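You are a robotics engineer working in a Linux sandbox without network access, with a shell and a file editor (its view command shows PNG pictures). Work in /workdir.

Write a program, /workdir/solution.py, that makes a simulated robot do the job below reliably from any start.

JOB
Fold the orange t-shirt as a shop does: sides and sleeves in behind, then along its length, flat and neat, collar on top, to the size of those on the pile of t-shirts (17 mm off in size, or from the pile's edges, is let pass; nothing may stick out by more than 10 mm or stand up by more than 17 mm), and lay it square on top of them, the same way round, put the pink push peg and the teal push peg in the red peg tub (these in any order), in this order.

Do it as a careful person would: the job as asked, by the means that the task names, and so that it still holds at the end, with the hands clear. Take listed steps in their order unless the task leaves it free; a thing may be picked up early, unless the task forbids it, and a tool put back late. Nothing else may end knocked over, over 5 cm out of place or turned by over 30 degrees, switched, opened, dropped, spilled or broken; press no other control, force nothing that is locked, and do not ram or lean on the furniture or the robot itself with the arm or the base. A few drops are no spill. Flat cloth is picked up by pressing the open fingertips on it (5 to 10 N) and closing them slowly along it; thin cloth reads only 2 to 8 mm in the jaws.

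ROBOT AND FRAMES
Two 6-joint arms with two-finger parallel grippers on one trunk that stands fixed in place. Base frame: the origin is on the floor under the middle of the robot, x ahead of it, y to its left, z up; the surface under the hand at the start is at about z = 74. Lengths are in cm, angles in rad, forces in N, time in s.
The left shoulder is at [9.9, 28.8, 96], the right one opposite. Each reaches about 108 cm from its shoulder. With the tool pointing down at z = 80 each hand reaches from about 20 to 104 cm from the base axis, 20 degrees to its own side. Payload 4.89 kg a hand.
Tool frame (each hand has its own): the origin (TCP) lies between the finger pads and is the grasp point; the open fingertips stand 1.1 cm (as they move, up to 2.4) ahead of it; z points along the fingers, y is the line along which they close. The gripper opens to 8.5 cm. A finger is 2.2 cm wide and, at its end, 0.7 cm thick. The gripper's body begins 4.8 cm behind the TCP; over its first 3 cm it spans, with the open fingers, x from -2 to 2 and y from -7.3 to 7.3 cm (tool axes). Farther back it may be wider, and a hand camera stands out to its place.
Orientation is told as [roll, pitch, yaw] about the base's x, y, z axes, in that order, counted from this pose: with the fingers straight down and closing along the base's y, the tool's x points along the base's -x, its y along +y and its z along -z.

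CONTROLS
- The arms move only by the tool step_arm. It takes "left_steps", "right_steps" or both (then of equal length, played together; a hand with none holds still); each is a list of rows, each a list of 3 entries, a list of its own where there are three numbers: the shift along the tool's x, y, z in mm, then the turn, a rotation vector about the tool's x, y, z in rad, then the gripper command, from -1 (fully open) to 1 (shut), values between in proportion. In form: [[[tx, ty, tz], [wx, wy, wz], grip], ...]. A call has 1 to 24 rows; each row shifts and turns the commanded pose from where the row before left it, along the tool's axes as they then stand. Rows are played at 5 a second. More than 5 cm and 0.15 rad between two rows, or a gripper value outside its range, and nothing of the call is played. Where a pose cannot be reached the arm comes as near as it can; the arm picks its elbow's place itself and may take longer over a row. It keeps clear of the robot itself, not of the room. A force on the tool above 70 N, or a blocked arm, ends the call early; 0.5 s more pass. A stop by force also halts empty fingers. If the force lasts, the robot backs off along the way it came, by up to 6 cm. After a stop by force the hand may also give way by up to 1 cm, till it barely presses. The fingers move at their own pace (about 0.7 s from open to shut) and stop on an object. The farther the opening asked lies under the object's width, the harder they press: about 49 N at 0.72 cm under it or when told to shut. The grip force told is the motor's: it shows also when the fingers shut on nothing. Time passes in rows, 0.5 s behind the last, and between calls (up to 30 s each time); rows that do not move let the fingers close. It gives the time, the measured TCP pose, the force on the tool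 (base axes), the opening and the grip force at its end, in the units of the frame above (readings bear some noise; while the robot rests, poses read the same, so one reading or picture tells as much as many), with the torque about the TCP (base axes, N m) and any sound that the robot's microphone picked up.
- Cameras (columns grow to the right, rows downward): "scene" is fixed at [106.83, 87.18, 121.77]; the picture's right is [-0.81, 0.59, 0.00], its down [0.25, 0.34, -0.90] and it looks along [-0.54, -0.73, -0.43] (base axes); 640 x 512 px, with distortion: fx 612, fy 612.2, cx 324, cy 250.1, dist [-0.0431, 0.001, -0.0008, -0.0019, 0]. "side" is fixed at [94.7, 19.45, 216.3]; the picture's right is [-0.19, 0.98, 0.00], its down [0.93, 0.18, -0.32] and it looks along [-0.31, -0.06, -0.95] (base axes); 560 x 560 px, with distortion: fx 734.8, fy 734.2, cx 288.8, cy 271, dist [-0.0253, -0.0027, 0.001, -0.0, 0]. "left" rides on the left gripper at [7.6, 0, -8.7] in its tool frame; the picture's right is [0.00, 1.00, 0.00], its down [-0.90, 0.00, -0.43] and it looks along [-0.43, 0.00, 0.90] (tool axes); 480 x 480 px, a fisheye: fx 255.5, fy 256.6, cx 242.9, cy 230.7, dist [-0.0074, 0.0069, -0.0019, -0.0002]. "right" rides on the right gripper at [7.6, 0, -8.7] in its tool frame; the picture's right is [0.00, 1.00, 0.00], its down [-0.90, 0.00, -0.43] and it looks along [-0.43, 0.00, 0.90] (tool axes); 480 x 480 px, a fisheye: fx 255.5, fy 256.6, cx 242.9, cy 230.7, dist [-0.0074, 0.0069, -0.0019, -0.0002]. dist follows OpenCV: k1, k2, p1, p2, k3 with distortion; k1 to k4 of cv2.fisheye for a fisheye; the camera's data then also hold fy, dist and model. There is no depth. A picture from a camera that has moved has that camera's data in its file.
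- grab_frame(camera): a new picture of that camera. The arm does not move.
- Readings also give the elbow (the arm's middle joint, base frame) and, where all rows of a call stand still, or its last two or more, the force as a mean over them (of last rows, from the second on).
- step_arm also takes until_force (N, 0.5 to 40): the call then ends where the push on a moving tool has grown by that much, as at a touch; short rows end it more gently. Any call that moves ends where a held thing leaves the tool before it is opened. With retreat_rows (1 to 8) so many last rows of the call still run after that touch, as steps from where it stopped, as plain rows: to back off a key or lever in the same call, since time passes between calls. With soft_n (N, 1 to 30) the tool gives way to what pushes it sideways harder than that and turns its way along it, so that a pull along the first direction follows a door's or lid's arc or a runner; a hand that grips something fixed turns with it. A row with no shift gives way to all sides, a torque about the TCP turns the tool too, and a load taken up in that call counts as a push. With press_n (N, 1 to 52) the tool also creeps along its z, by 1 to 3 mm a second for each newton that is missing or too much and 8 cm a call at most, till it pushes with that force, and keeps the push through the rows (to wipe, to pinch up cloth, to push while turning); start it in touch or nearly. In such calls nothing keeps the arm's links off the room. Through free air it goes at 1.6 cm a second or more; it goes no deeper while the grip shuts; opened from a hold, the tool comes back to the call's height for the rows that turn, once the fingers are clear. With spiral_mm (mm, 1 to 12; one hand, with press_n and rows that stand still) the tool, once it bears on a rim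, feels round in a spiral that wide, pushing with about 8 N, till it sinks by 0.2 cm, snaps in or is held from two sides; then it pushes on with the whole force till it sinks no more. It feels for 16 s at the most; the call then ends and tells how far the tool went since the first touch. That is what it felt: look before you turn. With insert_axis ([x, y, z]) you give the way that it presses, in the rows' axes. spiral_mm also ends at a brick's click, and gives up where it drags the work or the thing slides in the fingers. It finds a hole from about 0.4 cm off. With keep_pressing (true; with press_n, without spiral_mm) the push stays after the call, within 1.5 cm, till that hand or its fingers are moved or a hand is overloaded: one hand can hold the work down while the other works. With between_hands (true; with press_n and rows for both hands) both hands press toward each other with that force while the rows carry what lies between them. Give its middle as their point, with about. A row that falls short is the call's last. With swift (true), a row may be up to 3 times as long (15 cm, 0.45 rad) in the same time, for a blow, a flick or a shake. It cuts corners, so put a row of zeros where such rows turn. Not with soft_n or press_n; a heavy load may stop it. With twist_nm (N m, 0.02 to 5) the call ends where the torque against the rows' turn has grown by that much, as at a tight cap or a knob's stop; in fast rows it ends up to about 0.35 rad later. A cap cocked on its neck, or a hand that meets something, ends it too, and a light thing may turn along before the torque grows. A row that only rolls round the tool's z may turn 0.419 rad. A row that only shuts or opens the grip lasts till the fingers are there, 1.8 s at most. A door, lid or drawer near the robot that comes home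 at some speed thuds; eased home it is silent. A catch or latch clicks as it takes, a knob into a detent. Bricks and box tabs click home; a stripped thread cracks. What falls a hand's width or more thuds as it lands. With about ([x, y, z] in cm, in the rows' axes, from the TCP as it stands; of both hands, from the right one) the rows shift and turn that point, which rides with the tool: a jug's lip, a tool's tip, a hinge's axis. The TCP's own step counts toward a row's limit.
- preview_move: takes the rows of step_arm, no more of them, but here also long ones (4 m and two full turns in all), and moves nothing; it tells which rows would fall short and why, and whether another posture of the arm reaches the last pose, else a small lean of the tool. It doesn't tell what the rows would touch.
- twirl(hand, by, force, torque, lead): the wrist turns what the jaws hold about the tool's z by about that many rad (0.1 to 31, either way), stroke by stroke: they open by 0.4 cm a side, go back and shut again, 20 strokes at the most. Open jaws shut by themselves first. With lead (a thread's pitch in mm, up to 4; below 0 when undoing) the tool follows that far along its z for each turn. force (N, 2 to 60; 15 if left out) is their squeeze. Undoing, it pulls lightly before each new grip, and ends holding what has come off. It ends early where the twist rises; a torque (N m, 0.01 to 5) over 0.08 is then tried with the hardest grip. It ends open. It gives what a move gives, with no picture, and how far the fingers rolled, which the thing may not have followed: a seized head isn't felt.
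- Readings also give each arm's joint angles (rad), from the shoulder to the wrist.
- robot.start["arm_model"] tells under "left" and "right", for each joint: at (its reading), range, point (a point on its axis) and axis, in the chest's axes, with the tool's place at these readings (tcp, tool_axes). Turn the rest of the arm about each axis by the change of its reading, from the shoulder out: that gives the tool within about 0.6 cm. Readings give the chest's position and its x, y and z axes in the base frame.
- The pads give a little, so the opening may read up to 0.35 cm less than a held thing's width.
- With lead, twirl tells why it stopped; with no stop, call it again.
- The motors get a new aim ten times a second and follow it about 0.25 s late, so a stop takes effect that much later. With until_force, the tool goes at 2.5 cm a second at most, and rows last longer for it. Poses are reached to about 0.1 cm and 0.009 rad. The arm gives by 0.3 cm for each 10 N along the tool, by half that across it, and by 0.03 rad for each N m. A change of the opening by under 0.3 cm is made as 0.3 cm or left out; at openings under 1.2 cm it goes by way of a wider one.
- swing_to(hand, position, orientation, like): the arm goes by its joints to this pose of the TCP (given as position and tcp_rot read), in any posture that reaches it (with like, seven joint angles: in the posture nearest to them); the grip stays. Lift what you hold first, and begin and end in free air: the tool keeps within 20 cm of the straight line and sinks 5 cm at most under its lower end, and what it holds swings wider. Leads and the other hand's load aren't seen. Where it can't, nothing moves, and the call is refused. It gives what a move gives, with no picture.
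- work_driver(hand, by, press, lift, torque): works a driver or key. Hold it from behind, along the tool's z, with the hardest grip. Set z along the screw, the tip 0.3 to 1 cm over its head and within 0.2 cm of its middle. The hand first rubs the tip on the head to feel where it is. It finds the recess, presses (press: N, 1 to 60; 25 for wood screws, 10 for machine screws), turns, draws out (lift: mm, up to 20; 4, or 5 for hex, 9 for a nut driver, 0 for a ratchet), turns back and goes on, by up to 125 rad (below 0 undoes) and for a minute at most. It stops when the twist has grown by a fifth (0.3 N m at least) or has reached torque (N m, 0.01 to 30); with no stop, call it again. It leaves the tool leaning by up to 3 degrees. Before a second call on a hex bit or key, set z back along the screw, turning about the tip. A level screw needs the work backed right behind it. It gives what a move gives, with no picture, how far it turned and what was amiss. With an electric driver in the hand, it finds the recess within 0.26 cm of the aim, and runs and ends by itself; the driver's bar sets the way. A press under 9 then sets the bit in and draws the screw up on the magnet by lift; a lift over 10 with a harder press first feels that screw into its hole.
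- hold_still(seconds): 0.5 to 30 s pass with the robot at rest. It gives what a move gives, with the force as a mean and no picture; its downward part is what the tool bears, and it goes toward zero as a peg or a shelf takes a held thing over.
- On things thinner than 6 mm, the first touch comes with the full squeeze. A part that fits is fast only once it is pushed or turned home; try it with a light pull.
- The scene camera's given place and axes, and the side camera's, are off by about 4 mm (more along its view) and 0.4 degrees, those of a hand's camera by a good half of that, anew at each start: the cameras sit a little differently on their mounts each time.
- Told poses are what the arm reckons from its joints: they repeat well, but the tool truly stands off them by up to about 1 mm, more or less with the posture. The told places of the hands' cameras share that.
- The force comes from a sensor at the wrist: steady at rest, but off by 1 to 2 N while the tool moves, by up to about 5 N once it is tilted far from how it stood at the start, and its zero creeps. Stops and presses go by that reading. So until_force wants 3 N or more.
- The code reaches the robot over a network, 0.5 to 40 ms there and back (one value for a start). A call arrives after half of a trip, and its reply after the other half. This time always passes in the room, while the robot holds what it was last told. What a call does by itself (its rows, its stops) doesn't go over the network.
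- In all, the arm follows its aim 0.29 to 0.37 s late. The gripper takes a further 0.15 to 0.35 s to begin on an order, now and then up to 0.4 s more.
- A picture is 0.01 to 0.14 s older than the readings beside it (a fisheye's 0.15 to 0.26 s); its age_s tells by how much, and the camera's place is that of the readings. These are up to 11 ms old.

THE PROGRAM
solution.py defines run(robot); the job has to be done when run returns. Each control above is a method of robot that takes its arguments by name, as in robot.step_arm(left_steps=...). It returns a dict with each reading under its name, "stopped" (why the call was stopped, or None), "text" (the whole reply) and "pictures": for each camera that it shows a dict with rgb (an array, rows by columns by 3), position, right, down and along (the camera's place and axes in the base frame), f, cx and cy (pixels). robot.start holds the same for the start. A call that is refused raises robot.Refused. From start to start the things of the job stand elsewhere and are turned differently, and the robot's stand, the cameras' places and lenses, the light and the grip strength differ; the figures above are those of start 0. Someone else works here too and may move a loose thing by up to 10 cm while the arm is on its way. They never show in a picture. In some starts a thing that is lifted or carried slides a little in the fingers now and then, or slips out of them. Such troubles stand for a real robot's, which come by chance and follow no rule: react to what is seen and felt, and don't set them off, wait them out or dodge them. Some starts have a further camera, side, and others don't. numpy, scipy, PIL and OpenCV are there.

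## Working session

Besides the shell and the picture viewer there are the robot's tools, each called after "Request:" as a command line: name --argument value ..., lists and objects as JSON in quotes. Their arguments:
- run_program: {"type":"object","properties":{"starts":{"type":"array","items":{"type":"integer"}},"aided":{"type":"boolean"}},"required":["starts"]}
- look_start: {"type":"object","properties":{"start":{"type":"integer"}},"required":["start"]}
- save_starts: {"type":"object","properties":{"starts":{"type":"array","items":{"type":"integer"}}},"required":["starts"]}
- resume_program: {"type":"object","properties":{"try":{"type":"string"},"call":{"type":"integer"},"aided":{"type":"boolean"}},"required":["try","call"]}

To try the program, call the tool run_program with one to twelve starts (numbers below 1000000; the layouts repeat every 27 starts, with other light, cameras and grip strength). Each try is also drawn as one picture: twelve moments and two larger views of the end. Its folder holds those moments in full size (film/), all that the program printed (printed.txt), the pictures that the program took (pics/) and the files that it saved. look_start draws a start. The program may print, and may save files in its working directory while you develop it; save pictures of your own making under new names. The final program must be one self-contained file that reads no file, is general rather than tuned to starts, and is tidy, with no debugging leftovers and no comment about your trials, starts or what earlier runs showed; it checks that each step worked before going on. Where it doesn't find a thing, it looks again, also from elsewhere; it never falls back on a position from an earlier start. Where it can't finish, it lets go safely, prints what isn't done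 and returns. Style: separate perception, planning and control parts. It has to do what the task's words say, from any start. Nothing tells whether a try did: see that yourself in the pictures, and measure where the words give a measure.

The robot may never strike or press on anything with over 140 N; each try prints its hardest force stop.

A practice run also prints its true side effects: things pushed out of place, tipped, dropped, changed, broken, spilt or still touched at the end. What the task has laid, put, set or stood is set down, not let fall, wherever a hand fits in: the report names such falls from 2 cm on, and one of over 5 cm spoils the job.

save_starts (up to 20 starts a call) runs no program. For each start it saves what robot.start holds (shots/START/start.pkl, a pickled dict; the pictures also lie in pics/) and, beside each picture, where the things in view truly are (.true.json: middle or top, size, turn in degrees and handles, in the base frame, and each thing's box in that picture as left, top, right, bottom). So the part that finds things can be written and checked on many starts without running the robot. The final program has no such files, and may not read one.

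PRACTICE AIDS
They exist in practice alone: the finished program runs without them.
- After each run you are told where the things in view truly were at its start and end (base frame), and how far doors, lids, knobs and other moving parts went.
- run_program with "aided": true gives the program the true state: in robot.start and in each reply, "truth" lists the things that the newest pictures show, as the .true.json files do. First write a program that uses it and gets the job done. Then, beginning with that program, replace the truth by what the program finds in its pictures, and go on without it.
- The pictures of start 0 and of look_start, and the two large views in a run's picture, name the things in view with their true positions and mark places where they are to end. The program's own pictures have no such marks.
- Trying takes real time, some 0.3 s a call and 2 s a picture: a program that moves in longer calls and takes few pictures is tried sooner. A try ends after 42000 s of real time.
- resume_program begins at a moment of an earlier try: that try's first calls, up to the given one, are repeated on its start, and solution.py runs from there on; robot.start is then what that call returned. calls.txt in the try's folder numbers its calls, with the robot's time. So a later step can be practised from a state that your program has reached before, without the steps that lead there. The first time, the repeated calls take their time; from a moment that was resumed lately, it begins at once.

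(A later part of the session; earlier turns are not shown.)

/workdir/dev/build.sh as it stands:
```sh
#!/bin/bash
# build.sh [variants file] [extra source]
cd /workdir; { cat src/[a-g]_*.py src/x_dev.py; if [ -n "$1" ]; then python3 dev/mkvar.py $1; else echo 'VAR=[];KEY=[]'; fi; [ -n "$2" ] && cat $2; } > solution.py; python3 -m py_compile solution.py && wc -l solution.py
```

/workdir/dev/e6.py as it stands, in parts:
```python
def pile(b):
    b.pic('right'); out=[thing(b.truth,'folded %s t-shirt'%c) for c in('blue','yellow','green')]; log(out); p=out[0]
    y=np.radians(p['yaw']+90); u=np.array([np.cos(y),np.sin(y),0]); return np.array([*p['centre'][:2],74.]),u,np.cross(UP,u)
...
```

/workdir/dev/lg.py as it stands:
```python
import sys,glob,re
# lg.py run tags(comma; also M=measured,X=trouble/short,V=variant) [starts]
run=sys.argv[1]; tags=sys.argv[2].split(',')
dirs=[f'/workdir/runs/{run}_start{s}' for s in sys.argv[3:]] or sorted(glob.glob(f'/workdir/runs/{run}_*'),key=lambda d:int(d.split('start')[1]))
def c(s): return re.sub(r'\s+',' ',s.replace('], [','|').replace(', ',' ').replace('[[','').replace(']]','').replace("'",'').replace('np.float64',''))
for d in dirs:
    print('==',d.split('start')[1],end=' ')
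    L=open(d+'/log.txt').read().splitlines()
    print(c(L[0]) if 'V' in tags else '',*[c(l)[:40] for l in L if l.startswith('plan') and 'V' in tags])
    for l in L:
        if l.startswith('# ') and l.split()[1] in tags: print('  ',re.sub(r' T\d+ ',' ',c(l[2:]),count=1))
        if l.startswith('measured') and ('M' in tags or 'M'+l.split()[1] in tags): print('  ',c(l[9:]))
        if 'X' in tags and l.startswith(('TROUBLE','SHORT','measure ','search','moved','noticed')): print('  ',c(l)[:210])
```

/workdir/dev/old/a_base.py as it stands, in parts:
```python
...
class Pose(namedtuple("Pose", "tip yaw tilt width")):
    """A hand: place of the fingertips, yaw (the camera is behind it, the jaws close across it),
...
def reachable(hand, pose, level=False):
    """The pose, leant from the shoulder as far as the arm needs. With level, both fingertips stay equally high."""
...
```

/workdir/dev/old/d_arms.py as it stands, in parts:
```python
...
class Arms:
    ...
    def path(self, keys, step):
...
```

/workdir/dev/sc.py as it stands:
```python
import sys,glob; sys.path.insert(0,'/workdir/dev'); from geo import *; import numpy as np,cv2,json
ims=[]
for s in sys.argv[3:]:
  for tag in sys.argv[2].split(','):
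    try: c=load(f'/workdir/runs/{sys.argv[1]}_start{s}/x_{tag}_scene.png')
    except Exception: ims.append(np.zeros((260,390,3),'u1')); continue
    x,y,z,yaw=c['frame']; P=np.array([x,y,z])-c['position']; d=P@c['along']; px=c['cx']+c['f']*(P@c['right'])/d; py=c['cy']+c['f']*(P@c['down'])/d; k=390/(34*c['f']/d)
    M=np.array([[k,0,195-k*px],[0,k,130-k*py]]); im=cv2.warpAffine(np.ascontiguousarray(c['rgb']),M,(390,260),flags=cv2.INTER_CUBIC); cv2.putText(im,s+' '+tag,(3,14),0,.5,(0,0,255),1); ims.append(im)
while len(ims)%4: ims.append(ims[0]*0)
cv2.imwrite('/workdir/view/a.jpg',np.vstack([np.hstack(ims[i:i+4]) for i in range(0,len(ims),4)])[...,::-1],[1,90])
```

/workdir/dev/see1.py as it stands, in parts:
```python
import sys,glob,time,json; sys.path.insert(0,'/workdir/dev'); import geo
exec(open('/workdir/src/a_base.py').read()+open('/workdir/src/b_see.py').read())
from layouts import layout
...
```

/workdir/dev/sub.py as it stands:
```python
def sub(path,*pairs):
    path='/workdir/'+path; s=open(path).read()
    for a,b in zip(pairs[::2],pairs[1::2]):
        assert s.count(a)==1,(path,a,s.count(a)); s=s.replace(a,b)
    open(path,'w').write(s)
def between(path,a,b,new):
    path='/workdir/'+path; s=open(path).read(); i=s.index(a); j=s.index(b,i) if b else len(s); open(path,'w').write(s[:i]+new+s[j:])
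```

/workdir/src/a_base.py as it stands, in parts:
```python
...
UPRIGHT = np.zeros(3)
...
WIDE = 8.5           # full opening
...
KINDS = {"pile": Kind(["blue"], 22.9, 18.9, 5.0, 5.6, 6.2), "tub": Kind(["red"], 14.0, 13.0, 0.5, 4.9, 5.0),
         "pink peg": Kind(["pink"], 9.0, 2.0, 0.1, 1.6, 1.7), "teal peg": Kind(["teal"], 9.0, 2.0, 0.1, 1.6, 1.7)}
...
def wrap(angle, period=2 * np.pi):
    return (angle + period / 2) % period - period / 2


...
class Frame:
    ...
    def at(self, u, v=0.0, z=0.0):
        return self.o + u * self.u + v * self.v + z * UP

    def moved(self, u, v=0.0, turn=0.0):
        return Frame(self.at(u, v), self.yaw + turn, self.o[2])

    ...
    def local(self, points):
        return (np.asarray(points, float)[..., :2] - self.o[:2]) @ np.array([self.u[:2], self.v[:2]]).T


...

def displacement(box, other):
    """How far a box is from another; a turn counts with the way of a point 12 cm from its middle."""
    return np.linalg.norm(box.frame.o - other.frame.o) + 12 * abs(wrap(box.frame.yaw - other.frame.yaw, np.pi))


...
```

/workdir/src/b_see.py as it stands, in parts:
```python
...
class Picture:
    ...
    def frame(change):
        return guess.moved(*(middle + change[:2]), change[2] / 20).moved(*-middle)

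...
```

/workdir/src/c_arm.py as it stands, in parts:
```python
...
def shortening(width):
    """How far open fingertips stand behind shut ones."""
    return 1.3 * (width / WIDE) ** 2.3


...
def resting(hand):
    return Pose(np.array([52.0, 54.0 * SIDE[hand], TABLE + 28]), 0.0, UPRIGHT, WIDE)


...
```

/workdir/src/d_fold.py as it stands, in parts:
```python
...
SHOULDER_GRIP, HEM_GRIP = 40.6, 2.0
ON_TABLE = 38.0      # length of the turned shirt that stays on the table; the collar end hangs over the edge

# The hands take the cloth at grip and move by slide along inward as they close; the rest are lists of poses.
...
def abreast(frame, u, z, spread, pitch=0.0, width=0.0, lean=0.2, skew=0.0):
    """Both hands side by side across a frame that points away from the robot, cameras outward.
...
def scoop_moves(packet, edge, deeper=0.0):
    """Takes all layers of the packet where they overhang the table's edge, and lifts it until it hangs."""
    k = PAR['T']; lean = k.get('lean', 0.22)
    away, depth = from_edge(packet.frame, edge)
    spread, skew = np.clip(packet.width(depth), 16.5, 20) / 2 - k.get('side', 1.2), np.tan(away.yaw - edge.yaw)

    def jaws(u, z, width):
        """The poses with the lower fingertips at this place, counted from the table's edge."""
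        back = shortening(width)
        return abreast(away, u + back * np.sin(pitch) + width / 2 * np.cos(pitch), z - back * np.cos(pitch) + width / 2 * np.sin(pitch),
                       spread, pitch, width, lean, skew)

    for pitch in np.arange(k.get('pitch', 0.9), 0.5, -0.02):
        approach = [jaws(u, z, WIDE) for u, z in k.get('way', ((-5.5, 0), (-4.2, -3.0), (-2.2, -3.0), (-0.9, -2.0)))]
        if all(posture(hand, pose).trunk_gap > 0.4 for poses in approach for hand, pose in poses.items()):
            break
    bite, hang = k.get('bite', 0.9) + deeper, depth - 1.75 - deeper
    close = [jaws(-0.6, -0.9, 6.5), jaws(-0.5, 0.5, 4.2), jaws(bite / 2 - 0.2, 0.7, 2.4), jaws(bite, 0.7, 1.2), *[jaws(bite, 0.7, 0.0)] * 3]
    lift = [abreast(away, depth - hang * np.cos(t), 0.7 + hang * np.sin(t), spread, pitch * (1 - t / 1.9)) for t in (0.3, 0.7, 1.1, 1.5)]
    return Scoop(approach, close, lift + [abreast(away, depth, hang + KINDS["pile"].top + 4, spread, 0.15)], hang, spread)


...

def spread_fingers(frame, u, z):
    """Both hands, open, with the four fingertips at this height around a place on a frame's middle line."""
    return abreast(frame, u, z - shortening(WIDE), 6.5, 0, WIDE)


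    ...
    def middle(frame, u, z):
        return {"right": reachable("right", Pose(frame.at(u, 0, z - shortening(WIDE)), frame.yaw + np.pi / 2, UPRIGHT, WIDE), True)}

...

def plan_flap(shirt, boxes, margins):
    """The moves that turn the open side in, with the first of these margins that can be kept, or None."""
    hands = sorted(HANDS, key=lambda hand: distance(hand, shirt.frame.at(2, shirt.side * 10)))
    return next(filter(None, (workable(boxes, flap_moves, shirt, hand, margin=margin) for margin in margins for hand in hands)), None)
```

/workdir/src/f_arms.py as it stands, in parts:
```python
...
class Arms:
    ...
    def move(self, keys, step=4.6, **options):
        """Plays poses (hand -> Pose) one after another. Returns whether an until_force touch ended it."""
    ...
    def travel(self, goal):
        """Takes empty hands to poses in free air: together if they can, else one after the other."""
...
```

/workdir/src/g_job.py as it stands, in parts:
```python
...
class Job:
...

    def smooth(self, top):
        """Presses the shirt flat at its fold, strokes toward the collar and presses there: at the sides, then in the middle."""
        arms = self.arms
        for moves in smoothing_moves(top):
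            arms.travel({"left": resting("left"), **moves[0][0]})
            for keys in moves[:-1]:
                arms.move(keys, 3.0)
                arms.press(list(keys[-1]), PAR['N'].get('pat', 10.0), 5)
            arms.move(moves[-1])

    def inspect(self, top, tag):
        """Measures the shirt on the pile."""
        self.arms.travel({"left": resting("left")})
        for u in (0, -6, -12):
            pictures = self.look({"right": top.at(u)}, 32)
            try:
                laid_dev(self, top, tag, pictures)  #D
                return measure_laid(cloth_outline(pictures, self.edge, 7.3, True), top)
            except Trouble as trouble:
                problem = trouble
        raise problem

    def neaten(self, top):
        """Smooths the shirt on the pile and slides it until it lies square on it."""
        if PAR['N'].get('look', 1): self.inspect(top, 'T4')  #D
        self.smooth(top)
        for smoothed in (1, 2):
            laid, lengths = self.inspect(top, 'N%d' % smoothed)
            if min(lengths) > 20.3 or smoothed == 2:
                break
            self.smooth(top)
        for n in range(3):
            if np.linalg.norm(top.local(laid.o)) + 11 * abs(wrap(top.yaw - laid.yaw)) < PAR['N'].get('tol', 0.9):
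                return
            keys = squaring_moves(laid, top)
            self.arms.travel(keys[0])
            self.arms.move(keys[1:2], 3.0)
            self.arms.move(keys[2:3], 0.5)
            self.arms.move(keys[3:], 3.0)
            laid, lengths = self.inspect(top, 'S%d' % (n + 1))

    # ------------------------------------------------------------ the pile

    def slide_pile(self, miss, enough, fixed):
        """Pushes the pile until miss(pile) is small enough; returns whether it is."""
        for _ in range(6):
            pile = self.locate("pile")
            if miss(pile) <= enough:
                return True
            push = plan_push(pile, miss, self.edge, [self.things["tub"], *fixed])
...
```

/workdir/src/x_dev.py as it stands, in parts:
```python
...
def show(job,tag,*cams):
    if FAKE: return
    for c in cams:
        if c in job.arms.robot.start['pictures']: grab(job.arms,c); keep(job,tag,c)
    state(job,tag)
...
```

```bash
cd /workdir; python3 dev/lg.py 019 T4,N1,N2,S1,S2,S3 2>&1 | cut -c1-260
```

```text
== 27 
   T4 own 7.7 3.0 1.1|8.1 -0.1 1.5|2.8 6.0 1.6|0.7 -5.1 0.9 cor 9.5 -9.0 1.1|9.2 8.1 1.7|-9.9 8.9 2.5|-10.5 -9.4 1.1 neck [9.7 -0.4 0.9] mid [-1.0 -0.2 1.3] top 3.6 0.26
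   T4 own 7.7 3.0 1.1|8.1 -0.1 1.5|2.8 6.0 1.6|0.7 -5.1 0.9 cor 9.5 -9.0 1.1|9.2 8.1 1.7|-9.9 8.9 2.5|-10.5 -9.4 1.1 neck [9.7 -0.4 0.9] mid [-1.0 -0.2 1.3] top 3.6 0.26
   N1 own 7.9 2.7 1.1|8.2 -0.3 1.5|3.3 5.8 1.6|0.8 -5.1 1.0 cor 9.9 -9.3 1.0|9.6 7.9 1.1|-8.5 8.9 2.2|-9.8 -9.2 2.3 neck [9.7 -0.6 0.4] mid [-0.5 -0.2 1.3] top 4.4 0.26
   N1 own 7.9 2.7 1.1|8.2 -0.3 1.5|3.3 5.8 1.6|0.8 -5.1 1.0 cor 9.9 -9.3 1.0|9.6 7.9 1.1|-8.5 8.9 2.2|-9.8 -9.2 2.3 neck [9.7 -0.6 0.4] mid [-0.5 -0.2 1.3] top 4.4 0.26
   S1 own 7.8 2.8 1.0|8.1 -0.1 1.4|3.2 5.8 1.7|0.7 -5.1 0.9 cor 9.7 -9.2 0.8|10.0 7.7 1.9|-9.0 9.1 1.9|-10.1 -9.3 1.8 neck [9.6 -0.4 0.3] mid [-0.7 -0.1 1.2] top 3.6 0.27
   S1 own 7.8 2.8 1.0|8.1 -0.1 1.4|3.2 5.8 1.7|0.7 -5.1 0.9 cor 9.7 -9.2 0.8|10.0 7.7 1.9|-9.0 9.1 1.9|-10.1 -9.3 1.8 neck [9.6 -0.4 0.3] mid [-0.7 -0.1 1.2] top 3.6 0.27
== 28 
   T4 own 8.1 1.1 0.9|7.1 -0.9 1.1|0.9 4.9 1.5|1.2 -5.4 1.4 cor 7.7 -8.5 1.3|10.1 7.0 1.4|-10.3 8.7 0.3|-10.9 -8.9 0.4 neck [9.4 -2.3 2.1] mid [-1.5 -0.1 1.4] top 3.6 0.25
   T4 own 8.1 1.1 0.9|7.1 -0.9 1.1|0.9 4.9 1.5|1.2 -5.4 1.4 cor 7.7 -8.5 1.3|10.1 7.0 1.4|-10.3 8.7 0.3|-10.9 -8.9 0.4 neck [9.4 -2.3 2.1] mid [-1.5 -0.1 1.4] top 3.6 0.25
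   N1 own 8.1 1.1 0.8|7.2 -0.9 1.1|1.1 4.8 1.3|1.4 -5.5 1.4 cor 9.9 -7.0 0.5|10.0 7.3 1.0|-10.2 8.7 0.7|-10.9 -8.8 0.5 neck [9.8 -2.4 0.3] mid [-1.3 -0.1 1.2] top 3.0 0.26
   N1 own 8.1 1.1 0.8|7.2 -0.9 1.1|1.1 4.8 1.3|1.4 -5.5 1.4 cor 9.9 -7.0 0.5|10.0 7.3 1.0|-10.2 8.7 0.7|-10.9 -8.8 0.5 neck [9.8 -2.4 0.3] mid [-1.3 -0.1 1.2] top 3.0 0.26
== 29 
   T4 own 8.5 1.6 1.1|7.8 -5.2 1.3|3.2 4.8 1.0|3.2 -5.5 2.7 cor 9.0 8.6 1.1|-9.7 9.8 1.4|-10.3 -8.4 0.8|8.2 -7.6 2.0 neck [5.4 -0.3 4.0] mid [-0.5 0.3 1.4] top 7.5 0.25
   T4 own 8.5 1.6 1.1|7.8 -5.2 1.3|3.2 4.8 1.0|3.2 -5.5 2.7 cor 9.0 8.6 1.1|-9.7 9.8 1.4|-10.3 -8.4 0.8|8.2 -7.6 2.0 neck [5.4 -0.3 4.0] mid [-0.5 0.3 1.4] top 7.5 0.25
   N1 own 8.6 1.7 0.9|7.7 -5.4 1.1|3.3 5.0 1.0|3.4 -5.5 2.6 cor 10.4 8.1 0.8|-9.8 9.7 1.4|-10.0 -8.4 0.7|10.7 -7.7 1.4 neck [10.8 -0.7 0.5] mid [-0.3 0.2 1.2] top 3.3 0.27
   N1 own 8.6 1.7 0.9|7.7 -5.4 1.1|3.3 5.0 1.0|3.4 -5.5 2.6 cor 10.4 8.1 0.8|-9.8 9.7 1.4|-10.0 -8.4 0.7|10.7 -7.7 1.4 neck [10.8 -0.7 0.5] mid [-0.3 0.2 1.2] top 3.3 0.27
== 30 
   T4 own 8.3 2.4 0.6|8.4 -2.3 1.7|-0.1 4.8 1.1|1.7 -6.3 1.6 cor 7.5 8.9 1.2|-11.3 7.3 1.3|-10.3 -10.3 0.9|9.7 -7.5 2.3 neck [9.6 -1.2 2.2] mid [-1.4 -0.5 1.3] top 3.5 0.26
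   T4 own 8.3 2.4 0.6|8.4 -2.3 1.7|-0.1 4.8 1.1|1.7 -6.3 1.6 cor 7.5 8.9 1.2|-11.3 7.3 1.3|-10.3 -10.3 0.9|9.7 -7.5 2.3 neck [9.6 -1.2 2.2] mid [-1.4 -0.5 1.3] top 3.5 0.26
   N1 own 8.3 2.4 0.6|8.4 -2.3 1.6|-0.1 4.8 0.9|1.8 -6.3 1.5 cor 7.5 9.0 1.1|-11.3 7.3 1.2|-10.4 -10.1 0.7|11.5 -6.0 0.4 neck [9.9 -1.5 1.8] mid [-1.4 -0.5 1.2] top 3.0 0.26
   N1 own 8.3 2.4 0.6|8.4 -2.3 1.6|-0.1 4.8 0.9|1.8 -6.3 1.5 cor 7.5 9.0 1.1|-11.3 7.3 1.2|-10.4 -10.1 0.7|11.5 -6.0 0.4 neck [9.9 -1.5 1.8] mid [-1.4 -0.5 1.2] top 3.0 0.26
   S1 own 8.3 2.3 0.5|8.5 -2.4 1.4|0.2 4.9 0.9|1.8 -6.3 1.5 cor 7.9 8.9 1.2|-10.1 8.2 1.4|-10.4 -9.7 0.8|11.4 -6.6 0.2 neck [10.1 -1.8 1.4] mid [-1.2 -0.4 1.2] top 2.9 0.26
   S1 own 8.3 2.3 0.5|8.5 -2.4 1.4|0.2 4.9 0.9|1.8 -6.3 1.5 cor 7.9 8.9 1.2|-10.1 8.2 1.4|-10.4 -9.7 0.8|11.4 -6.6 0.2 neck [10.1 -1.8 1.4] mid [-1.2 -0.4 1.2] top 2.9 0.26
   S2 own 8.3 2.3 0.5|8.5 -2.4 1.3|0.2 4.9 0.9|1.7 -6.2 1.4 cor 8.0 8.9 1.2|-10.1 8.3 1.3|-10.6 -9.3 0.7|11.2 -6.9 0.3 neck [10.2 -1.9 1.2] mid [-1.3 -0.3 1.2] top 3.0 0.26
   S2 own 8.3 2.3 0.5|8.5 -2.4 1.3|0.2 4.9 0.9|1.7 -6.2 1.4 cor 8.0 8.9 1.2|-10.1 8.3 1.3|-10.6 -9.3 0.7|11.2 -6.9 0.3 neck [10.2 -1.9 1.2] mid [-1.3 -0.3 1.2] top 3.0 0.26
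== 33 
   T4 own 8.4 1.8 1.9|7.1 -2.9 1.2|-0.4 4.3 1.3|1.0 -6.0 1.7 cor 9.6 -7.6 1.6|9.4 7.9 1.2|-9.8 9.8 0.7|-10.9 -8.6 2.1 neck [5.6 -1.8 3.7] mid [-1.2 -0.3 1.4] top 5.5 0.25
   T4 own 8.4 1.8 1.9|7.1 -2.9 1.2|-0.4 4.3 1.3|1.0 -6.0 1.7 cor 9.6 -7.6 1.6|9.4 7.9 1.2|-9.8 9.8 0.7|-10.9 -8.6 2.1 neck [5.6 -1.8 3.7] mid [-1.2 -0.3 1.4] top 5.5 0.25
   N1 own 8.5 1.8 1.6|7.3 -3.2 1.4|-0.3 4.2 1.4|1.1 -6.0 1.5 cor 9.9 -8.4 1.2|9.5 7.9 1.0|-9.8 9.8 1.1|-11.4 -8.5 1.5 neck [10.0 -1.6 0.5] mid [-1.1 -0.3 1.2] top 3.6 0.27
   N1 own 8.5 1.8 1.6|7.3 -3.2 1.4|-0.3 4.2 1.4|1.1 -6.0 1.5 cor 9.9 -8.4 1.2|9.5 7.9 1.0|-9.8 9.8 1.1|-11.4 -8.5 1.5 neck [10.0 -1.6 0.5] mid [-1.1 -0.3 1.2] top 3.6 0.27
== 34 
   T4 own 8.2 3.3 1.4|7.4 -3.1 0.9|1.4 4.7 1.9|2.6 -4.9 1.5 cor 7.5 -8.4 1.1|9.0 8.3 0.8|-9.8 9.8 1.4|-10.3 -8.5 1.0 neck [5.3 0.1 4.9] mid [-0.7 0.3 1.4] top 6.7 0.24
   T4 own 8.2 3.3 1.4|7.4 -3.1 0.9|1.4 4.7 1.9|2.6 -4.9 1.5 cor 7.5 -8.4 1.1|9.0 8.3 0.8|-9.8 9.8 1.4|-10.3 -8.5 1.0 neck [5.3 0.1 4.9] mid [-0.7 0.3 1.4] top 6.7 0.24
   N1 own 8.3 3.5 1.5|7.4 -3.1 0.9|1.3 4.7 1.8|2.7 -4.9 1.5 cor 9.9 -7.6 1.1|9.7 8.0 0.7|-10.0 9.6 1.4|-10.3 -8.4 0.8 neck [10.5 -0.6 0.5] mid [-0.6 0.3 1.2] top 3.8 0.27
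   N1 own 8.3 3.5 1.5|7.4 -3.1 0.9|1.3 4.7 1.8|2.7 -4.9 1.5 cor 9.9 -7.6 1.1|9.7 8.0 0.7|-10.0 9.6 1.4|-10.3 -8.4 0.8 neck [10.5 -0.6 0.5] mid [-0.6 0.3 1.2] top 3.8 0.27
== 36 
   T4 own 7.7 1.7 1.1|7.0 -5.8 1.3|-1.9 5.0 1.7|1.8 -5.3 2.4 cor 7.0 -8.8 0.7|9.9 7.8 1.5|-10.2 9.9 2.1|-11.4 -7.7 1.5 neck [8.9 -1.3 2.0] mid [-1.6 0.3 1.3] top 3.5 0.26
   T4 own 7.7 1.7 1.1|7.0 -5.8 1.3|-1.9 5.0 1.7|1.8 -5.3 2.4 cor 7.0 -8.8 0.7|9.9 7.8 1.5|-10.2 9.9 2.1|-11.4 -7.7 1.5 neck [8.9 -1.3 2.0] mid [-1.6 0.3 1.3] top 3.5 0.26
   N1 own 9.3 1.8 0.3|7.6 -6.3 1.2|4.0 4.4 2.0|6.5 -5.1 1.8 cor 12.5 -7.7 -1.2|13.8 6.9 -2.4|-4.2 9.8 2.5|-3.9 -8.3 1.6 neck [12.9 -1.1 -3.3] mid [3.4 0.6 1.5] top 7.3 0.23
   N1 own 9.3 1.8 0.3|7.6 -6.3 1.2|4.0 4.4 2.0|6.5 -5.1 1.8 cor 12.5 -7.7 -1.2|13.8 6.9 -2.4|-4.2 9.8 2.5|-3.9 -8.3 1.6 neck [12.9 -1.1 -3.3] mid [3.4 0.6 1.5] top 7.3 0.23
   N1 own 9.3 1.8 0.3|7.6 -6.3 1.2|4.0 4.4 2.0|6.5 -5.1 1.8 cor 12.5 -7.7 -1.2|13.8 6.9 -2.4|-4.2 9.8 2.5|-3.9 -8.3 1.6 neck [12.9 -1.1 -3.3] mid [3.4 0.6 1.5] top 7.3 0.23
== 38 
   T4 own 8.7 0.9 0.8|7.0 -4.3 0.8|-0.6 4.5 1.7|2.7 -6.2 2.1 cor 10.5 7.7 0.8|-10.5 9.1 1.6|-10.9 -8.4 0.9|8.7 -8.0 1.8 neck [10.0 -0.7 1.4] mid [-0.9 0.2 1.3] top 3.3 0.26
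   T4 own 8.7 0.9 0.8|7.0 -4.3 0.8|-0.6 4.5 1.7|2.7 -6.2 2.1 cor 10.5 7.7 0.8|-10.5 9.1 1.6|-10.9 -8.4 0.9|8.7 -8.0 1.8 neck [10.0 -0.7 1.4] mid [-0.9 0.2 1.3] top 3.3 0.26
   N1 own 8.7 0.8 0.8|7.0 -4.4 0.8|-0.4 4.3 1.5|2.7 -6.2 2.1 cor 10.3 7.9 0.4|-10.3 8.9 1.7|-10.9 -8.3 0.7|8.7 -8.1 1.5 neck [10.0 -0.8 0.3] mid [-0.9 0.2 1.2] top 3.0 0.26
   N1 own 8.7 0.8 0.8|7.0 -4.4 0.8|-0.4 4.3 1.5|2.7 -6.2 2.1 cor 10.3 7.9 0.4|-10.3 8.9 1.7|-10.9 -8.3 0.7|8.7 -8.1 1.5 neck [10.0 -0.8 0.3] mid [-0.9 0.2 1.2] top 3.0 0.26
== 39 
   T4 own 8.1 0.9 1.2|8.2 -3.2 1.0|1.7 4.6 1.2|0.6 -6.0 2.0 cor 8.9 -8.3 0.2|9.7 7.5 1.3|-9.5 9.9 0.7|-11.2 -8.6 0.7 neck [9.7 -1.2 1.5] mid [-1.0 -0.0 1.3] top 3.4 0.26
   T4 own 8.1 0.9 1.2|8.2 -3.2 1.0|1.7 4.6 1.2|0.6 -6.0 2.0 cor 8.9 -8.3 0.2|9.7 7.5 1.3|-9.5 9.9 0.7|-11.2 -8.6 0.7 neck [9.7 -1.2 1.5] mid [-1.0 -0.0 1.3] top 3.4 0.26
   N1 own 8.2 0.9 1.0|8.3 -3.2 0.9|1.7 4.6 1.3|0.7 -6.0 1.6 cor 8.8 -8.4 0.2|9.4 7.8 0.9|-9.5 9.8 0.8|-11.1 -8.5 0.5 neck [9.9 -1.3 0.6] mid [-1.0 -0.0 1.1] top 3.1 0.27
   N1 own 8.2 0.9 1.0|8.3 -3.2 0.9|1.7 4.6 1.3|0.7 -6.0 1.6 cor 8.8 -8.4 0.2|9.4 7.8 0.9|-9.5 9.8 0.8|-11.1 -8.5 0.5 neck [9.9 -1.3 0.6] mid [-1.0 -0.0 1.1] top 3.1 0.27
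   S1 own 8.3 1.2 1.3|8.5 -2.7 0.9|1.6 4.7 1.2|0.9 -6.0 1.8 cor 9.5 -8.1 1.8|9.4 8.0 0.8|-9.6 9.9 0.8|-10.9 -8.7 0.5 neck [10.0 -0.7 0.4] mid [-0.9 0.0 1.1] top 3.2 0.27
   S1 own 8.3 1.2 1.3|8.5 -2.7 0.9|1.6 4.7 1.2|0.9 -6.0 1.8 cor 9.5 -8.1 1.8|9.4 8.0 0.8|-9.6 9.9 0.8|-10.9 -8.7 0.5 neck [10.0 -0.7 0.4] mid [-0.9 0.0 1.1] top 3.2 0.27
== 44 
   T4 own 7.4 2.4 0.8|6.3 -2.1 0.9|0.4 3.8 1.5|2.1 -6.3 1.7 cor 10.1 -7.3 2.8|8.2 9.1 0.2|-10.9 8.5 0.4|-10.3 -8.8 2.3 neck [10.4 -0.2 1.1] mid [-1.1 -0.0 1.3] top 3.9 0.27
   T4 own 7.4 2.4 0.8|6.3 -2.1 0.9|0.4 3.8 1.5|2.1 -6.3 1.7 cor 10.1 -7.3 2.8|8.2 9.1 0.2|-10.9 8.5 0.4|-10.3 -8.8 2.3 neck [10.4 -0.2 1.1] mid [-1.1 -0.0 1.3] top 3.9 0.27
   N1 own 7.4 2.4 0.7|6.4 -2.2 0.9|0.5 3.7 1.5|2.6 -6.3 1.7 cor 11.0 -7.9 1.3|9.4 8.2 0.2|-10.5 7.7 1.2|-8.7 -9.8 1.1 neck [10.8 0.1 0.8] mid [-0.7 -0.2 1.3] top 4.6 0.27
   N1 own 7.4 2.4 0.7|6.4 -2.2 0.9|0.5 3.7 1.5|2.6 -6.3 1.7 cor 11.0 -7.9 1.3|9.4 8.2 0.2|-10.5 7.7 1.2|-8.7 -9.8 1.1 neck [10.8 0.1 0.8] mid [-0.7 -0.2 1.3] top 4.6 0.27
   S1 own 7.2 2.1 0.7|6.1 -2.4 0.9|0.4 3.5 1.5|2.1 -6.6 1.6 cor 9.9 -9.1 1.7|9.3 7.9 0.4|-10.6 7.8 0.9|-9.0 -9.9 0.8 neck [10.3 -0.7 0.3] mid [-1.0 -0.4 1.2] top 3.6 0.27
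   S1 own 7.2 2.1 0.7|6.1 -2.4 0.9|0.4 3.5 1.5|2.1 -6.6 1.6 cor 9.9 -9.1 1.7|9.3 7.9 0.4|-10.6 7.8 0.9|-9.0 -9.9 0.8 neck [10.3 -0.7 0.3] mid [-1.0 -0.4 1.2] top 3.6 0.27
== 48 
   T4 own 9.5 1.6 1.7|8.7 -2.3 1.4|1.8 3.8 1.3|2.1 -5.0 2.1 cor 10.5 7.3 0.6|-8.3 10.3 0.9|-10.5 -7.4 0.4|8.2 -9.1 1.2 neck [9.0 -1.0 3.6] mid [-0.2 0.5 1.3] top 4.2 0.25
   T4 own 9.5 1.6 1.7|8.7 -2.3 1.4|1.8 3.8 1.3|2.1 -5.0 2.1 cor 10.5 7.3 0.6|-8.3 10.3 0.9|-10.5 -7.4 0.4|8.2 -9.1 1.2 neck [9.0 -1.0 3.6] mid [-0.2 0.5 1.3] top 4.2 0.25
   N1 own 9.8 1.8 1.2|8.8 -2.3 1.0|2.0 3.8 1.3|2.6 -5.0 1.9 cor 10.9 6.9 1.5|-7.5 10.7 1.6|-10.4 -7.3 0.7|10.9 -7.0 1.1 neck [10.9 -0.5 1.0] mid [0.2 0.6 1.2] top 3.4 0.26
   N1 own 9.8 1.8 1.2|8.8 -2.3 1.0|2.0 3.8 1.3|2.6 -5.0 1.9 cor 10.9 6.9 1.5|-7.5 10.7 1.6|-10.4 -7.3 0.7|10.9 -7.0 1.1 neck [10.9 -0.5 1.0] mid [0.2 0.6 1.2] top 3.4 0.26
   S1 own 9.0 2.2 1.1|8.6 -2.3 1.1|1.3 3.7 1.4|2.4 -5.2 1.8 cor 9.0 7.7 0.8|-9.1 9.7 1.2|-10.3 -8.0 0.3|8.1 -9.3 1.0 neck [10.4 -0.3 0.8] mid [-0.5 0.1 1.2] top 3.1 0.26
   S1 own 9.0 2.2 1.1|8.6 -2.3 1.1|1.3 3.7 1.4|2.4 -5.2 1.8 cor 9.0 7.7 0.8|-9.1 9.7 1.2|-10.3 -8.0 0.3|8.1 -9.3 1.0 neck [10.4 -0.3 0.8] mid [-0.5 0.1 1.2] top 3.1 0.26
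   S2 own 8.8 2.3 1.1|8.6 -2.3 1.2|0.9 3.4 1.4|2.3 -5.4 1.9 cor 8.6 7.8 0.8|-9.7 9.0 1.2|-10.1 -8.4 1.3|9.6 -7.9 1.3 neck [10.2 -0.3 0.8] mid [-0.7 -0.2 1.2] top 3.1 0.25
   S2 own 8.8 2.3 1.1|8.6 -2.3 1.2|0.9 3.4 1.4|2.3 -5.4 1.9 cor 8.6 7.8 0.8|-9.7 9.0 1.2|-10.1 -8.4 1.3|9.6 -7.9 1.3 neck [10.2 -0.3 0.8] mid [-0.7 -0.2 1.2] top 3.1 0.25
== 49 
   T4 own 8.7 1.3 1.1|7.5 -1.7 1.3|3.4 5.7 2.1|0.4 -4.7 1.2 cor 8.7 -8.3 0.8|9.4 7.8 1.1|-9.7 9.7 1.3|-11.2 -7.8 1.3 neck [10.1 0.3 1.7] mid [-1.1 0.3 1.4] top 4.9 0.25
   T4 own 8.7 1.3 1.1|7.5 -1.7 1.3|3.4 5.7 2.1|0.4 -4.7 1.2 cor 8.7 -8.3 0.8|9.4 7.8 1.1|-9.7 9.7 1.3|-11.2 -7.8 1.3 neck [10.1 0.3 1.7] mid [-1.1 0.3 1.4] top 4.9 0.25
   N1 own 9.1 1.1 0.9|7.9 -2.1 1.2|4.8 5.3 2.2|0.7 -4.8 1.2 cor 8.7 -8.7 0.1|11.1 6.8 1.3|-7.9 10.3 1.1|-11.0 -6.7 1.7 neck [10.8 -0.5 0.3] mid [-0.2 0.5 1.3] top 3.6 0.26
   N1 own 9.1 1.1 0.9|7.9 -2.1 1.2|4.8 5.3 2.2|0.7 -4.8 1.2 cor 8.7 -8.7 0.1|11.1 6.8 1.3|-7.9 10.3 1.1|-11.0 -6.7 1.7 neck [10.8 -0.5 0.3] mid [-0.2 0.5 1.3] top 3.6 0.26
   S1 own 9.1 1.2 0.9|7.6 -1.5 1.2|4.1 5.7 2.1|0.7 -4.7 1.2 cor 9.1 -8.0 0.1|10.0 8.1 1.9|-8.6 10.0 1.1|-10.8 -7.3 1.5 neck [10.5 0.3 0.4] mid [-0.6 0.5 1.3] top 3.5 0.25
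   S1 own 9.1 1.2 0.9|7.6 -1.5 1.2|4.1 5.7 2.1|0.7 -4.7 1.2 cor 9.1 -8.0 0.1|10.0 8.1 1.9|-8.6 10.0 1.1|-10.8 -7.3 1.5 neck [10.5 0.3 0.4] mid [-0.6 0.5 1.3] top 3.5 0.25
   S2 own 8.9 1.4 0.9|7.5 -1.3 1.3|3.9 5.8 2.0|0.7 -4.7 1.2 cor 9.2 -7.9 0.1|9.3 8.7 1.5|-8.9 9.9 1.1|-10.7 -7.4 1.5 neck [10.4 0.9 0.4] mid [-0.7 0.5 1.3] top 3.4 0.25
   S2 own 8.9 1.4 0.9|7.5 -1.3 1.3|3.9 5.8 2.0|0.7 -4.7 1.2 cor 9.2 -7.9 0.1|9.3 8.7 1.5|-8.9 9.9 1.1|-10.7 -7.4 1.5 neck [10.4 0.9 0.4] mid [-0.7 0.5 1.3] top 3.4 0.25
```

```bash
cd /workdir; python3 dev/sc.py 019 T4,N1 28 29 30 33 34 38 39 48; cat dev/sub.py; cat dev/mkvar.py; cat dev/geo.py | head -60
```

```text
def sub(path,*pairs):
    path='/workdir/'+path; s=open(path).read()
    for a,b in zip(pairs[::2],pairs[1::2]):
        assert s.count(a)==1,(path,a,s.count(a)); s=s.replace(a,b)
    open(path,'w').write(s)
def between(path,a,b,new):
    path='/workdir/'+path; s=open(path).read(); i=s.index(a); j=s.index(b,i) if b else len(s); open(path,'w').write(s[:i]+new+s[j:])
import pickle,sys
VAR=eval(open(sys.argv[1]).read())
print('VAR=',VAR); print('KEY=',[tuple(pickle.load(open(f'/workdir/shots/{v[0]}/start.pkl','rb'))['left_position'][:2]) for v in VAR])
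import numpy as np, cv2, pickle, json
def project(cam, P):
    P=np.asarray(P,float); d=P-np.asarray(cam['position'])
    x=d@np.asarray(cam['right']); y=d@np.asarray(cam['down']); z=d@np.asarray(cam['along'])
    k=np.asarray(cam.get('dist',[0]*5),float)
    if cam.get('model')=='fisheye':
        r=np.hypot(x,y)+1e-9; th=np.arctan2(r,z); t2=th*th
        td=th*(1+t2*(k[0]+t2*(k[1]+t2*(k[2]+t2*k[3]))))
        u=x/r*td; v=y/r*td; ok=th<1.15
    else:
        zz=np.maximum(z,1e-3); a=x/zz; b=y/zz; r2=a*a+b*b
        g=1+r2*(k[0]+r2*(k[1]+r2*k[4]))
        u=a*g+2*k[2]*a*b+k[3]*(r2+2*a*a); v=b*g+k[2]*(r2+2*b*b)+2*k[3]*a*b; ok=(z>1)&(r2<1)
    return cam['f']*u+cam['cx'], cam.get('fy',cam['f'])*v+cam['cy'], ok
def topview(cam, c, yaw, half, z, res=0.1):
    hx,hy=(half,half) if np.isscalar(half) else half
    a=np.arange(hx,-hx,-res); b=np.arange(hy,-hy,-res)
    A,B=np.meshgrid(a,b,indexing='ij')
    P=np.stack([c[0]+A*np.cos(yaw)-B*np.sin(yaw), c[1]+A*np.sin(yaw)+B*np.cos(yaw), np.full_like(A,z)],-1)
    u,v,ok=project(cam,P); u[~ok]=-9
    return cv2.remap(np.ascontiguousarray(cam['rgb']),u.astype('f4'),v.astype('f4'),cv2.INTER_CUBIC)
def load(png):
    cam=json.load(open(png[:-4]+'.json')); cam['rgb']=cv2.imread(png)[...,::-1].copy(); return cam
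def grid(im,res=0.1,step=5):
    im=im.copy(); h,w=im.shape[:2]; s=step/res
    for i in np.arange(-20,21):
        y=int(round(h/2+i*s)); x=int(round(w/2+i*s))
        if 0<=y<h: im[y,::3]=(0,0,0) if i else (255,0,255)
        if 0<=x<w: im[::3,x]=(0,0,0) if i else (255,0,255)
    return im
```

View /workdir/view/a.jpg

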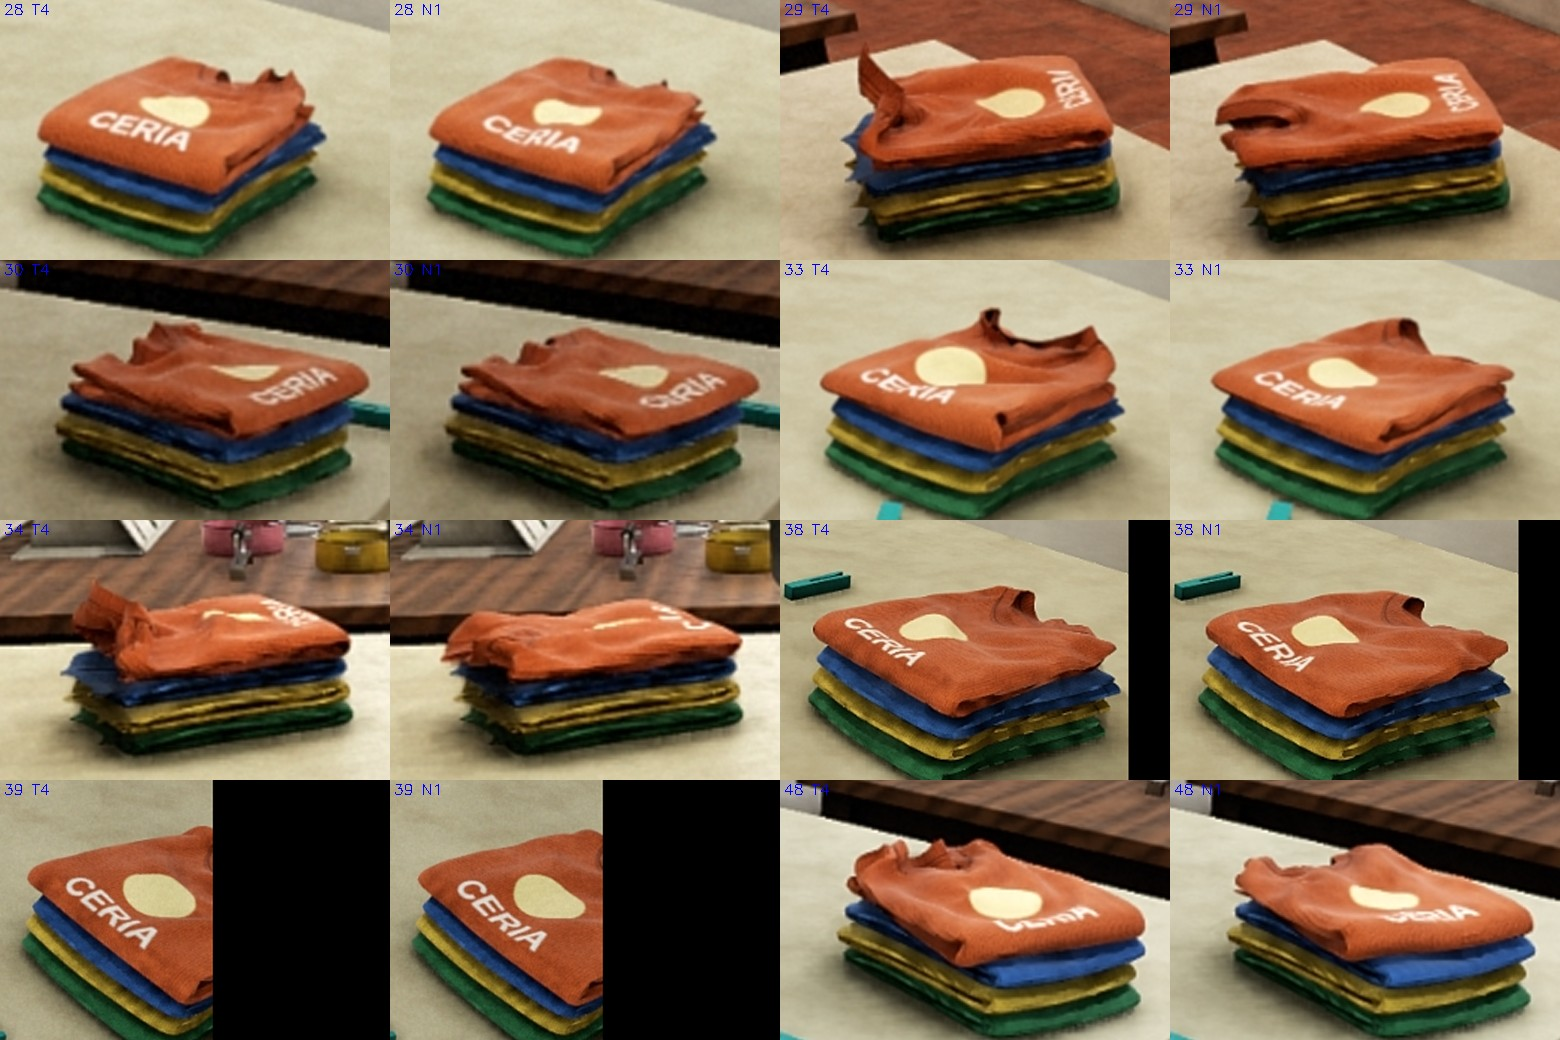

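```bash
cd /workdir; cp -r src dev/old/src_019; PYTHONPATH=dev python3 - <<'E'
from sub import *
between('src/d_fold.py','def spread_fingers(','def plan_flap(','''def at_sides(frame, u, v, z, width=WIDE):
    """Both hands to either side of a frame's middle line, with their fingertips at this height."""
    return abreast(frame, u, z - shortening(width), v, 0, width)


def in_middle(frame, u, v, z, width=WIDE):
    """The right hand alone, with its fingertips at this place."""
    return {"right": reachable("right", Pose(frame.at(u, v, z - shortening(width)), frame.yaw + np.pi / 2, UPRIGHT, width), True)}


def smoothing_moves(top, height):
    """Touches that flatten the shirt on the pile, of both hands and then of one; each begins and ends in the air.
    The first strokes the collar down at this height. The others pat straight down, so that they drag nothing along."""
    k = PAR['N']; PRESSED = k.get('pressed', 0.35)  #D
    stroke = [(0.5, 11), (0.5, height + 0.4), (6.5, height), *[(8.6, height - 0.4)] * 3, *[(8.6, PRESSED)] * 2, (8.6, 7)]
    rounds = ((at_sides, 6.0, [(u, 6.8) for u in (4.8, 1.6, -1.6, -4.8)]),
              (in_middle, 0.0, [(4.8, 0), (1.6, 0), (-1.6, 2.3), (-1.6, -2.3), (-4.8, -2.3), (-4.8, 2.3)]))
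    return [[[fingers(top, u, lane, z, 1.4) for u, z in stroke],
             *([fingers(top, u, v, z) for z in (7, PRESSED, PRESSED, 7)] for u, v in pats)] for fingers, lane, pats in rounds]


def squaring_moves(laid, top):
    """The fingertips of both hands bear on the folded shirt and slide it to the middle of the pile's top.
    They go a little farther, since the cloth gives."""
    way, turn = laid.local(top.o), wrap(top.yaw - laid.yaw)
    goal = laid.moved(*(way + np.clip(0.6 * way, -0.8, 0.8)), turn + np.clip(turn, -0.09, 0.09))
    return [at_sides(frame, 0, 6.5, z) for frame, z in ((laid, 9), (laid, PRESSED), (goal, PRESSED), (goal, 9))]


''')
sub('src/d_fold.py','ON_TABLE = 38.0      # length of the turned shirt that stays on the table; the collar end hangs over the edge\n',
'ON_TABLE = 37.5      # length of the turned shirt that stays on the table; the collar end hangs over the edge\nPRESSED = 0.35       # height over the pile at which fingertips bear on the folded shirt with about 10 N\n',
"bite, hang = k.get('bite', 0.9) + deeper, depth - 1.75 - deeper","bite = k.get('bite', 0.9) + deeper\n    hang = depth - bite - 0.85")
between('src/g_job.py','    def smooth(','    def inspect(','''    def smooth(self, top, height):
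        for touches in smoothing_moves(top, height):
            self.arms.travel({"left": resting("left"), **touches[0][0]})
            for index, touch in enumerate(touches):
                self.arms.move(touch[1:] + [following[0] for following in touches[index + 1:index + 2]], 3.0)
                if index in (0, len(touches) - 1): show(self, 'P%d%d' % (len(touch[0]), index), 'scene')  #D

''')
between('src/g_job.py','    def neaten(','    # ------------------------------------------------------------ the pile','''    def neaten(self, top):
        """Smooths the shirt on the pile, again and lower if it is short, and slides it until it lies square."""
        if PAR['N'].get('look', 1): self.inspect(top, 'T4')  #D
        for height in (3.2, 2.5):
            self.smooth(top, height)
            laid, lengths = self.inspect(top, 'N%d' % (1 + (height < 3)))
            if min(lengths) > 20.3:
                break
        for n in range(3):
            if displacement_of(laid, top) < 1.0:
                break
            keys = squaring_moves(laid, top)
            self.arms.travel(keys[0])
            for key, step in zip(keys[1:], (3.0, 0.5, 3.0)):
                self.arms.move([key], step)
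            laid, lengths = self.inspect(top, 'S%d' % (n + 1))
        if displacement_of(laid, top) > 1.7 or abs(max(lengths) - KINDS["pile"].length) > 1.7:
            print(f"Not done well: the shirt is {max(lengths):.1f} cm long and lies {displacement_of(laid, top):.1f} cm off the pile.")

''')
sub('src/a_base.py','''def displacement(box, other):
    """How far a box is from another; a turn counts with the way of a point 12 cm from its middle."""
    return np.linalg.norm(box.frame.o - other.frame.o) + 12 * abs(wrap(box.frame.yaw - other.frame.yaw, np.pi))
''','''def mismatch(frame, other):
    """How far a frame is from another; a turn counts with the way of a point 12 cm from its middle."""
    return np.linalg.norm(frame.o - other.o) + 12 * abs(wrap(frame.yaw - other.yaw, np.pi))


def displacement(box, other):
    return mismatch(box.frame, other.frame)
''')
import re
s=open('src/g_job.py').read().replace('displacement_of','mismatch'); open('src/g_job.py','w').write(s)
E
cat > dev/v20.txt <<'E'
[(31,{'A':{'on':37.2}}),(35,{'A':{'on':37.2}}),(37,{'A':{'on':37.2}}),(41,{'A':{'on':37.2}}),(42,{'A':{'on':37.2}}),(43,{'A':{'on':37.2}}),
(45,{'C':{'hem':0.5},'T':{'bite':1.1}}),(46,{'C':{'hem':0.5},'T':{'bite':1.1}}),(50,{'C':{'hem':0.5},'T':{'bite':1.1}}),(52,{'C':{'hem':0.5},'T':{'bite':1.1}}),(53,{'C':{'hem':0.5},'T':{'bite':1.1}}),(63,{'C':{'hem':0.5},'T':{'bite':1.1}})]
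E
dev/build.sh; python3 -c "
import sys; sys.path.insert(0,'dev'); from reach1 import EDGE; print({i:EDGE[i] for i in range(27)})"; nproc; (for g in "0 1 2 3 4 5 6" "7 8 9 10 11 12 13" "14 15 16 17 18 19 20" "21 22 23 24 25 26"; do python3 dev/fake3.py $g & done; wait) 2>&1 | sort -n
```

```text
1491 solution.py
{0: 45.8, 1: 55.8, 2: 40.8, 3: 50.8, 4: 50.8, 5: 40.8, 6: 40.8, 7: 40.8, 8: 50.8, 9: 50.8, 10: 50.8, 11: 45.8, 12: 45.8, 13: 45.8, 14: 45.8, 15: 45.8, 16: 50.8, 17: 55.8, 18: 45.8, 19: 45.8, 20: 45.8, 21: 40.8, 22: 50.8, 23: 45.8, 24: 50.8, 25: 40.8, 26: 40.8}
2
0 t199 calls 87 pics 31 stage 4 pile 0.0 pegs [[0.0, -1.9], [-0.0, 1.9]] [] 13s
1 t256 calls 111 pics 44 stage 4 pile 0.5 pegs [[0.0, -1.9], [0.0, 1.9]] [] 18s
2 t238 calls 106 pics 40 stage 4 pile 1.0 pegs [[0.0, -1.9], [0.0, 1.9]] [] 13s
3 t254 calls 117 pics 45 stage 4 pile 0.7 pegs [[0.0, -1.9], [-0.0, 1.9]] [] 20s
4 t255 calls 113 pics 42 stage 4 pile 0.7 pegs [[0.0, -1.9], [0.1, 1.9]] [] 21s
5 t204 calls 86 pics 31 stage 4 pile 0.0 pegs [[0.0, -1.9], [0.0, 1.9]] [] 17s
6 t243 calls 108 pics 42 stage 4 pile 0.5 pegs [[-0.0, -1.9], [0.0, 1.9]] [] 17s
7 t223 calls 95 pics 36 stage 4 pile 0.6 pegs [[0.0, -1.9], [-0.0, 1.9]] [] 16s
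8 t249 calls 109 pics 41 stage 4 pile 1.0 pegs [[0.0, 1.9], [0.0, -1.9]] [] 17s
9 t255 calls 114 pics 42 stage 4 pile 0.8 pegs [[-0.0, -1.9], [0.0, 1.9]] [] 23s
10 t289 calls 135 pics 54 stage 4 pile 0.8 pegs [[-0.0, 1.9], [-0.0, -1.9]] [] 23s
11 t254 calls 113 pics 44 stage 4 pile 0.7 pegs [[0.0, 1.9], [0.0, -1.8]] [] 24s
12 t236 calls 105 pics 39 stage 4 pile 0.5 pegs [[0.0, -1.9], [-0.0, 1.9]] [] 14s
13 t244 calls 105 pics 39 stage 4 pile 0.4 pegs [[0.0, -1.9], [0.0, 1.9]] [] 8s
14 t255 calls 114 pics 42 stage 4 pile 0.7 pegs [[-0.0, -1.9], [0.0, 1.9]] [] 16s
15 t238 calls 106 pics 39 stage 4 pile 0.6 pegs [[0.0, -1.9], [-0.0, 1.9]] ['pile high'] 17s
16 t252 calls 117 pics 45 stage 4 pile 0.7 pegs [[-0.0, -1.9], [0.0, 1.9]] [] 20s
17 t260 calls 121 pics 49 stage 4 pile 1.7 pegs [[0.0, -1.9], [0.0, 1.9]] [] 20s
18 t253 calls 116 pics 45 stage 4 pile 0.7 pegs [[0.0, -1.9], [0.0, 1.9]] [] 17s
19 t218 calls 96 pics 38 stage 4 pile 0.9 pegs [[0.0, -1.9], [0.0, 1.9]] [] 14s
20 t235 calls 107 pics 40 stage 4 pile 0.0 pegs [[-0.0, -1.9], [0.0, 1.9]] [] 14s
21 t248 calls 114 pics 42 stage 4 pile 0.7 pegs [[0.0, 1.9], [0.0, -1.8]] [] 18s
22 t258 calls 117 pics 45 stage 4 pile 0.9 pegs [[-0.0, 1.9], [-0.0, -1.9]] [] 23s
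23 t248 calls 117 pics 45 stage 4 pile 0.6 pegs [[0.0, 1.9], [-0.0, -1.9]] [] 14s
24 t246 calls 109 pics 42 stage 4 pile 0.9 pegs [[0.0, 1.9], [0.0, -1.9]] [] 24s
25 t233 calls 105 pics 39 stage 4 pile 0.6 pegs [[0.0, 1.9], [0.0, -1.9]] [] 17s
26 t258 calls 114 pics 42 stage 4 pile 0.8 pegs [[0.0, -1.9], [-0.0, 1.9]] [] 18s
```

Request:
save_starts --starts '[31,35,37,41,43,45,46,53,63]'

```text
shots/31: start.pkl, pics/000_scene.true.json, pics/000_right.true.json, pics/000_left.true.json, pics/000_side.true.json
shots/35: start.pkl, pics/000_scene.true.json, pics/000_right.true.json, pics/000_left.true.json, pics/000_side.true.json
shots/37: start.pkl, pics/000_scene.true.json, pics/000_right.true.json, pics/000_left.true.json, pics/000_side.true.json
shots/41: start.pkl, pics/000_scene.true.json, pics/000_right.true.json, pics/000_left.true.json, pics/000_side.true.json
shots/43: start.pkl, pics/000_scene.true.json, pics/000_right.true.json, pics/000_left.true.json, pics/000_side.true.json
shots/45: start.pkl, pics/000_scene.true.json, pics/000_right.true.json, pics/000_left.true.json, pics/000_side.true.json
shots/46: start.pkl, pics/000_scene.true.json, pics/000_right.true.json, pics/000_left.true.json, pics/000_side.true.json
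shots/53: start.pkl, pics/000_scene.true.json, pics/000_right.true.json, pics/000_left.true.json, pics/000_side.true.json
shots/63: start.pkl, pics/000_scene.true.json, pics/000_right.true.json, pics/000_left.true.json, pics/000_side.true.json
```

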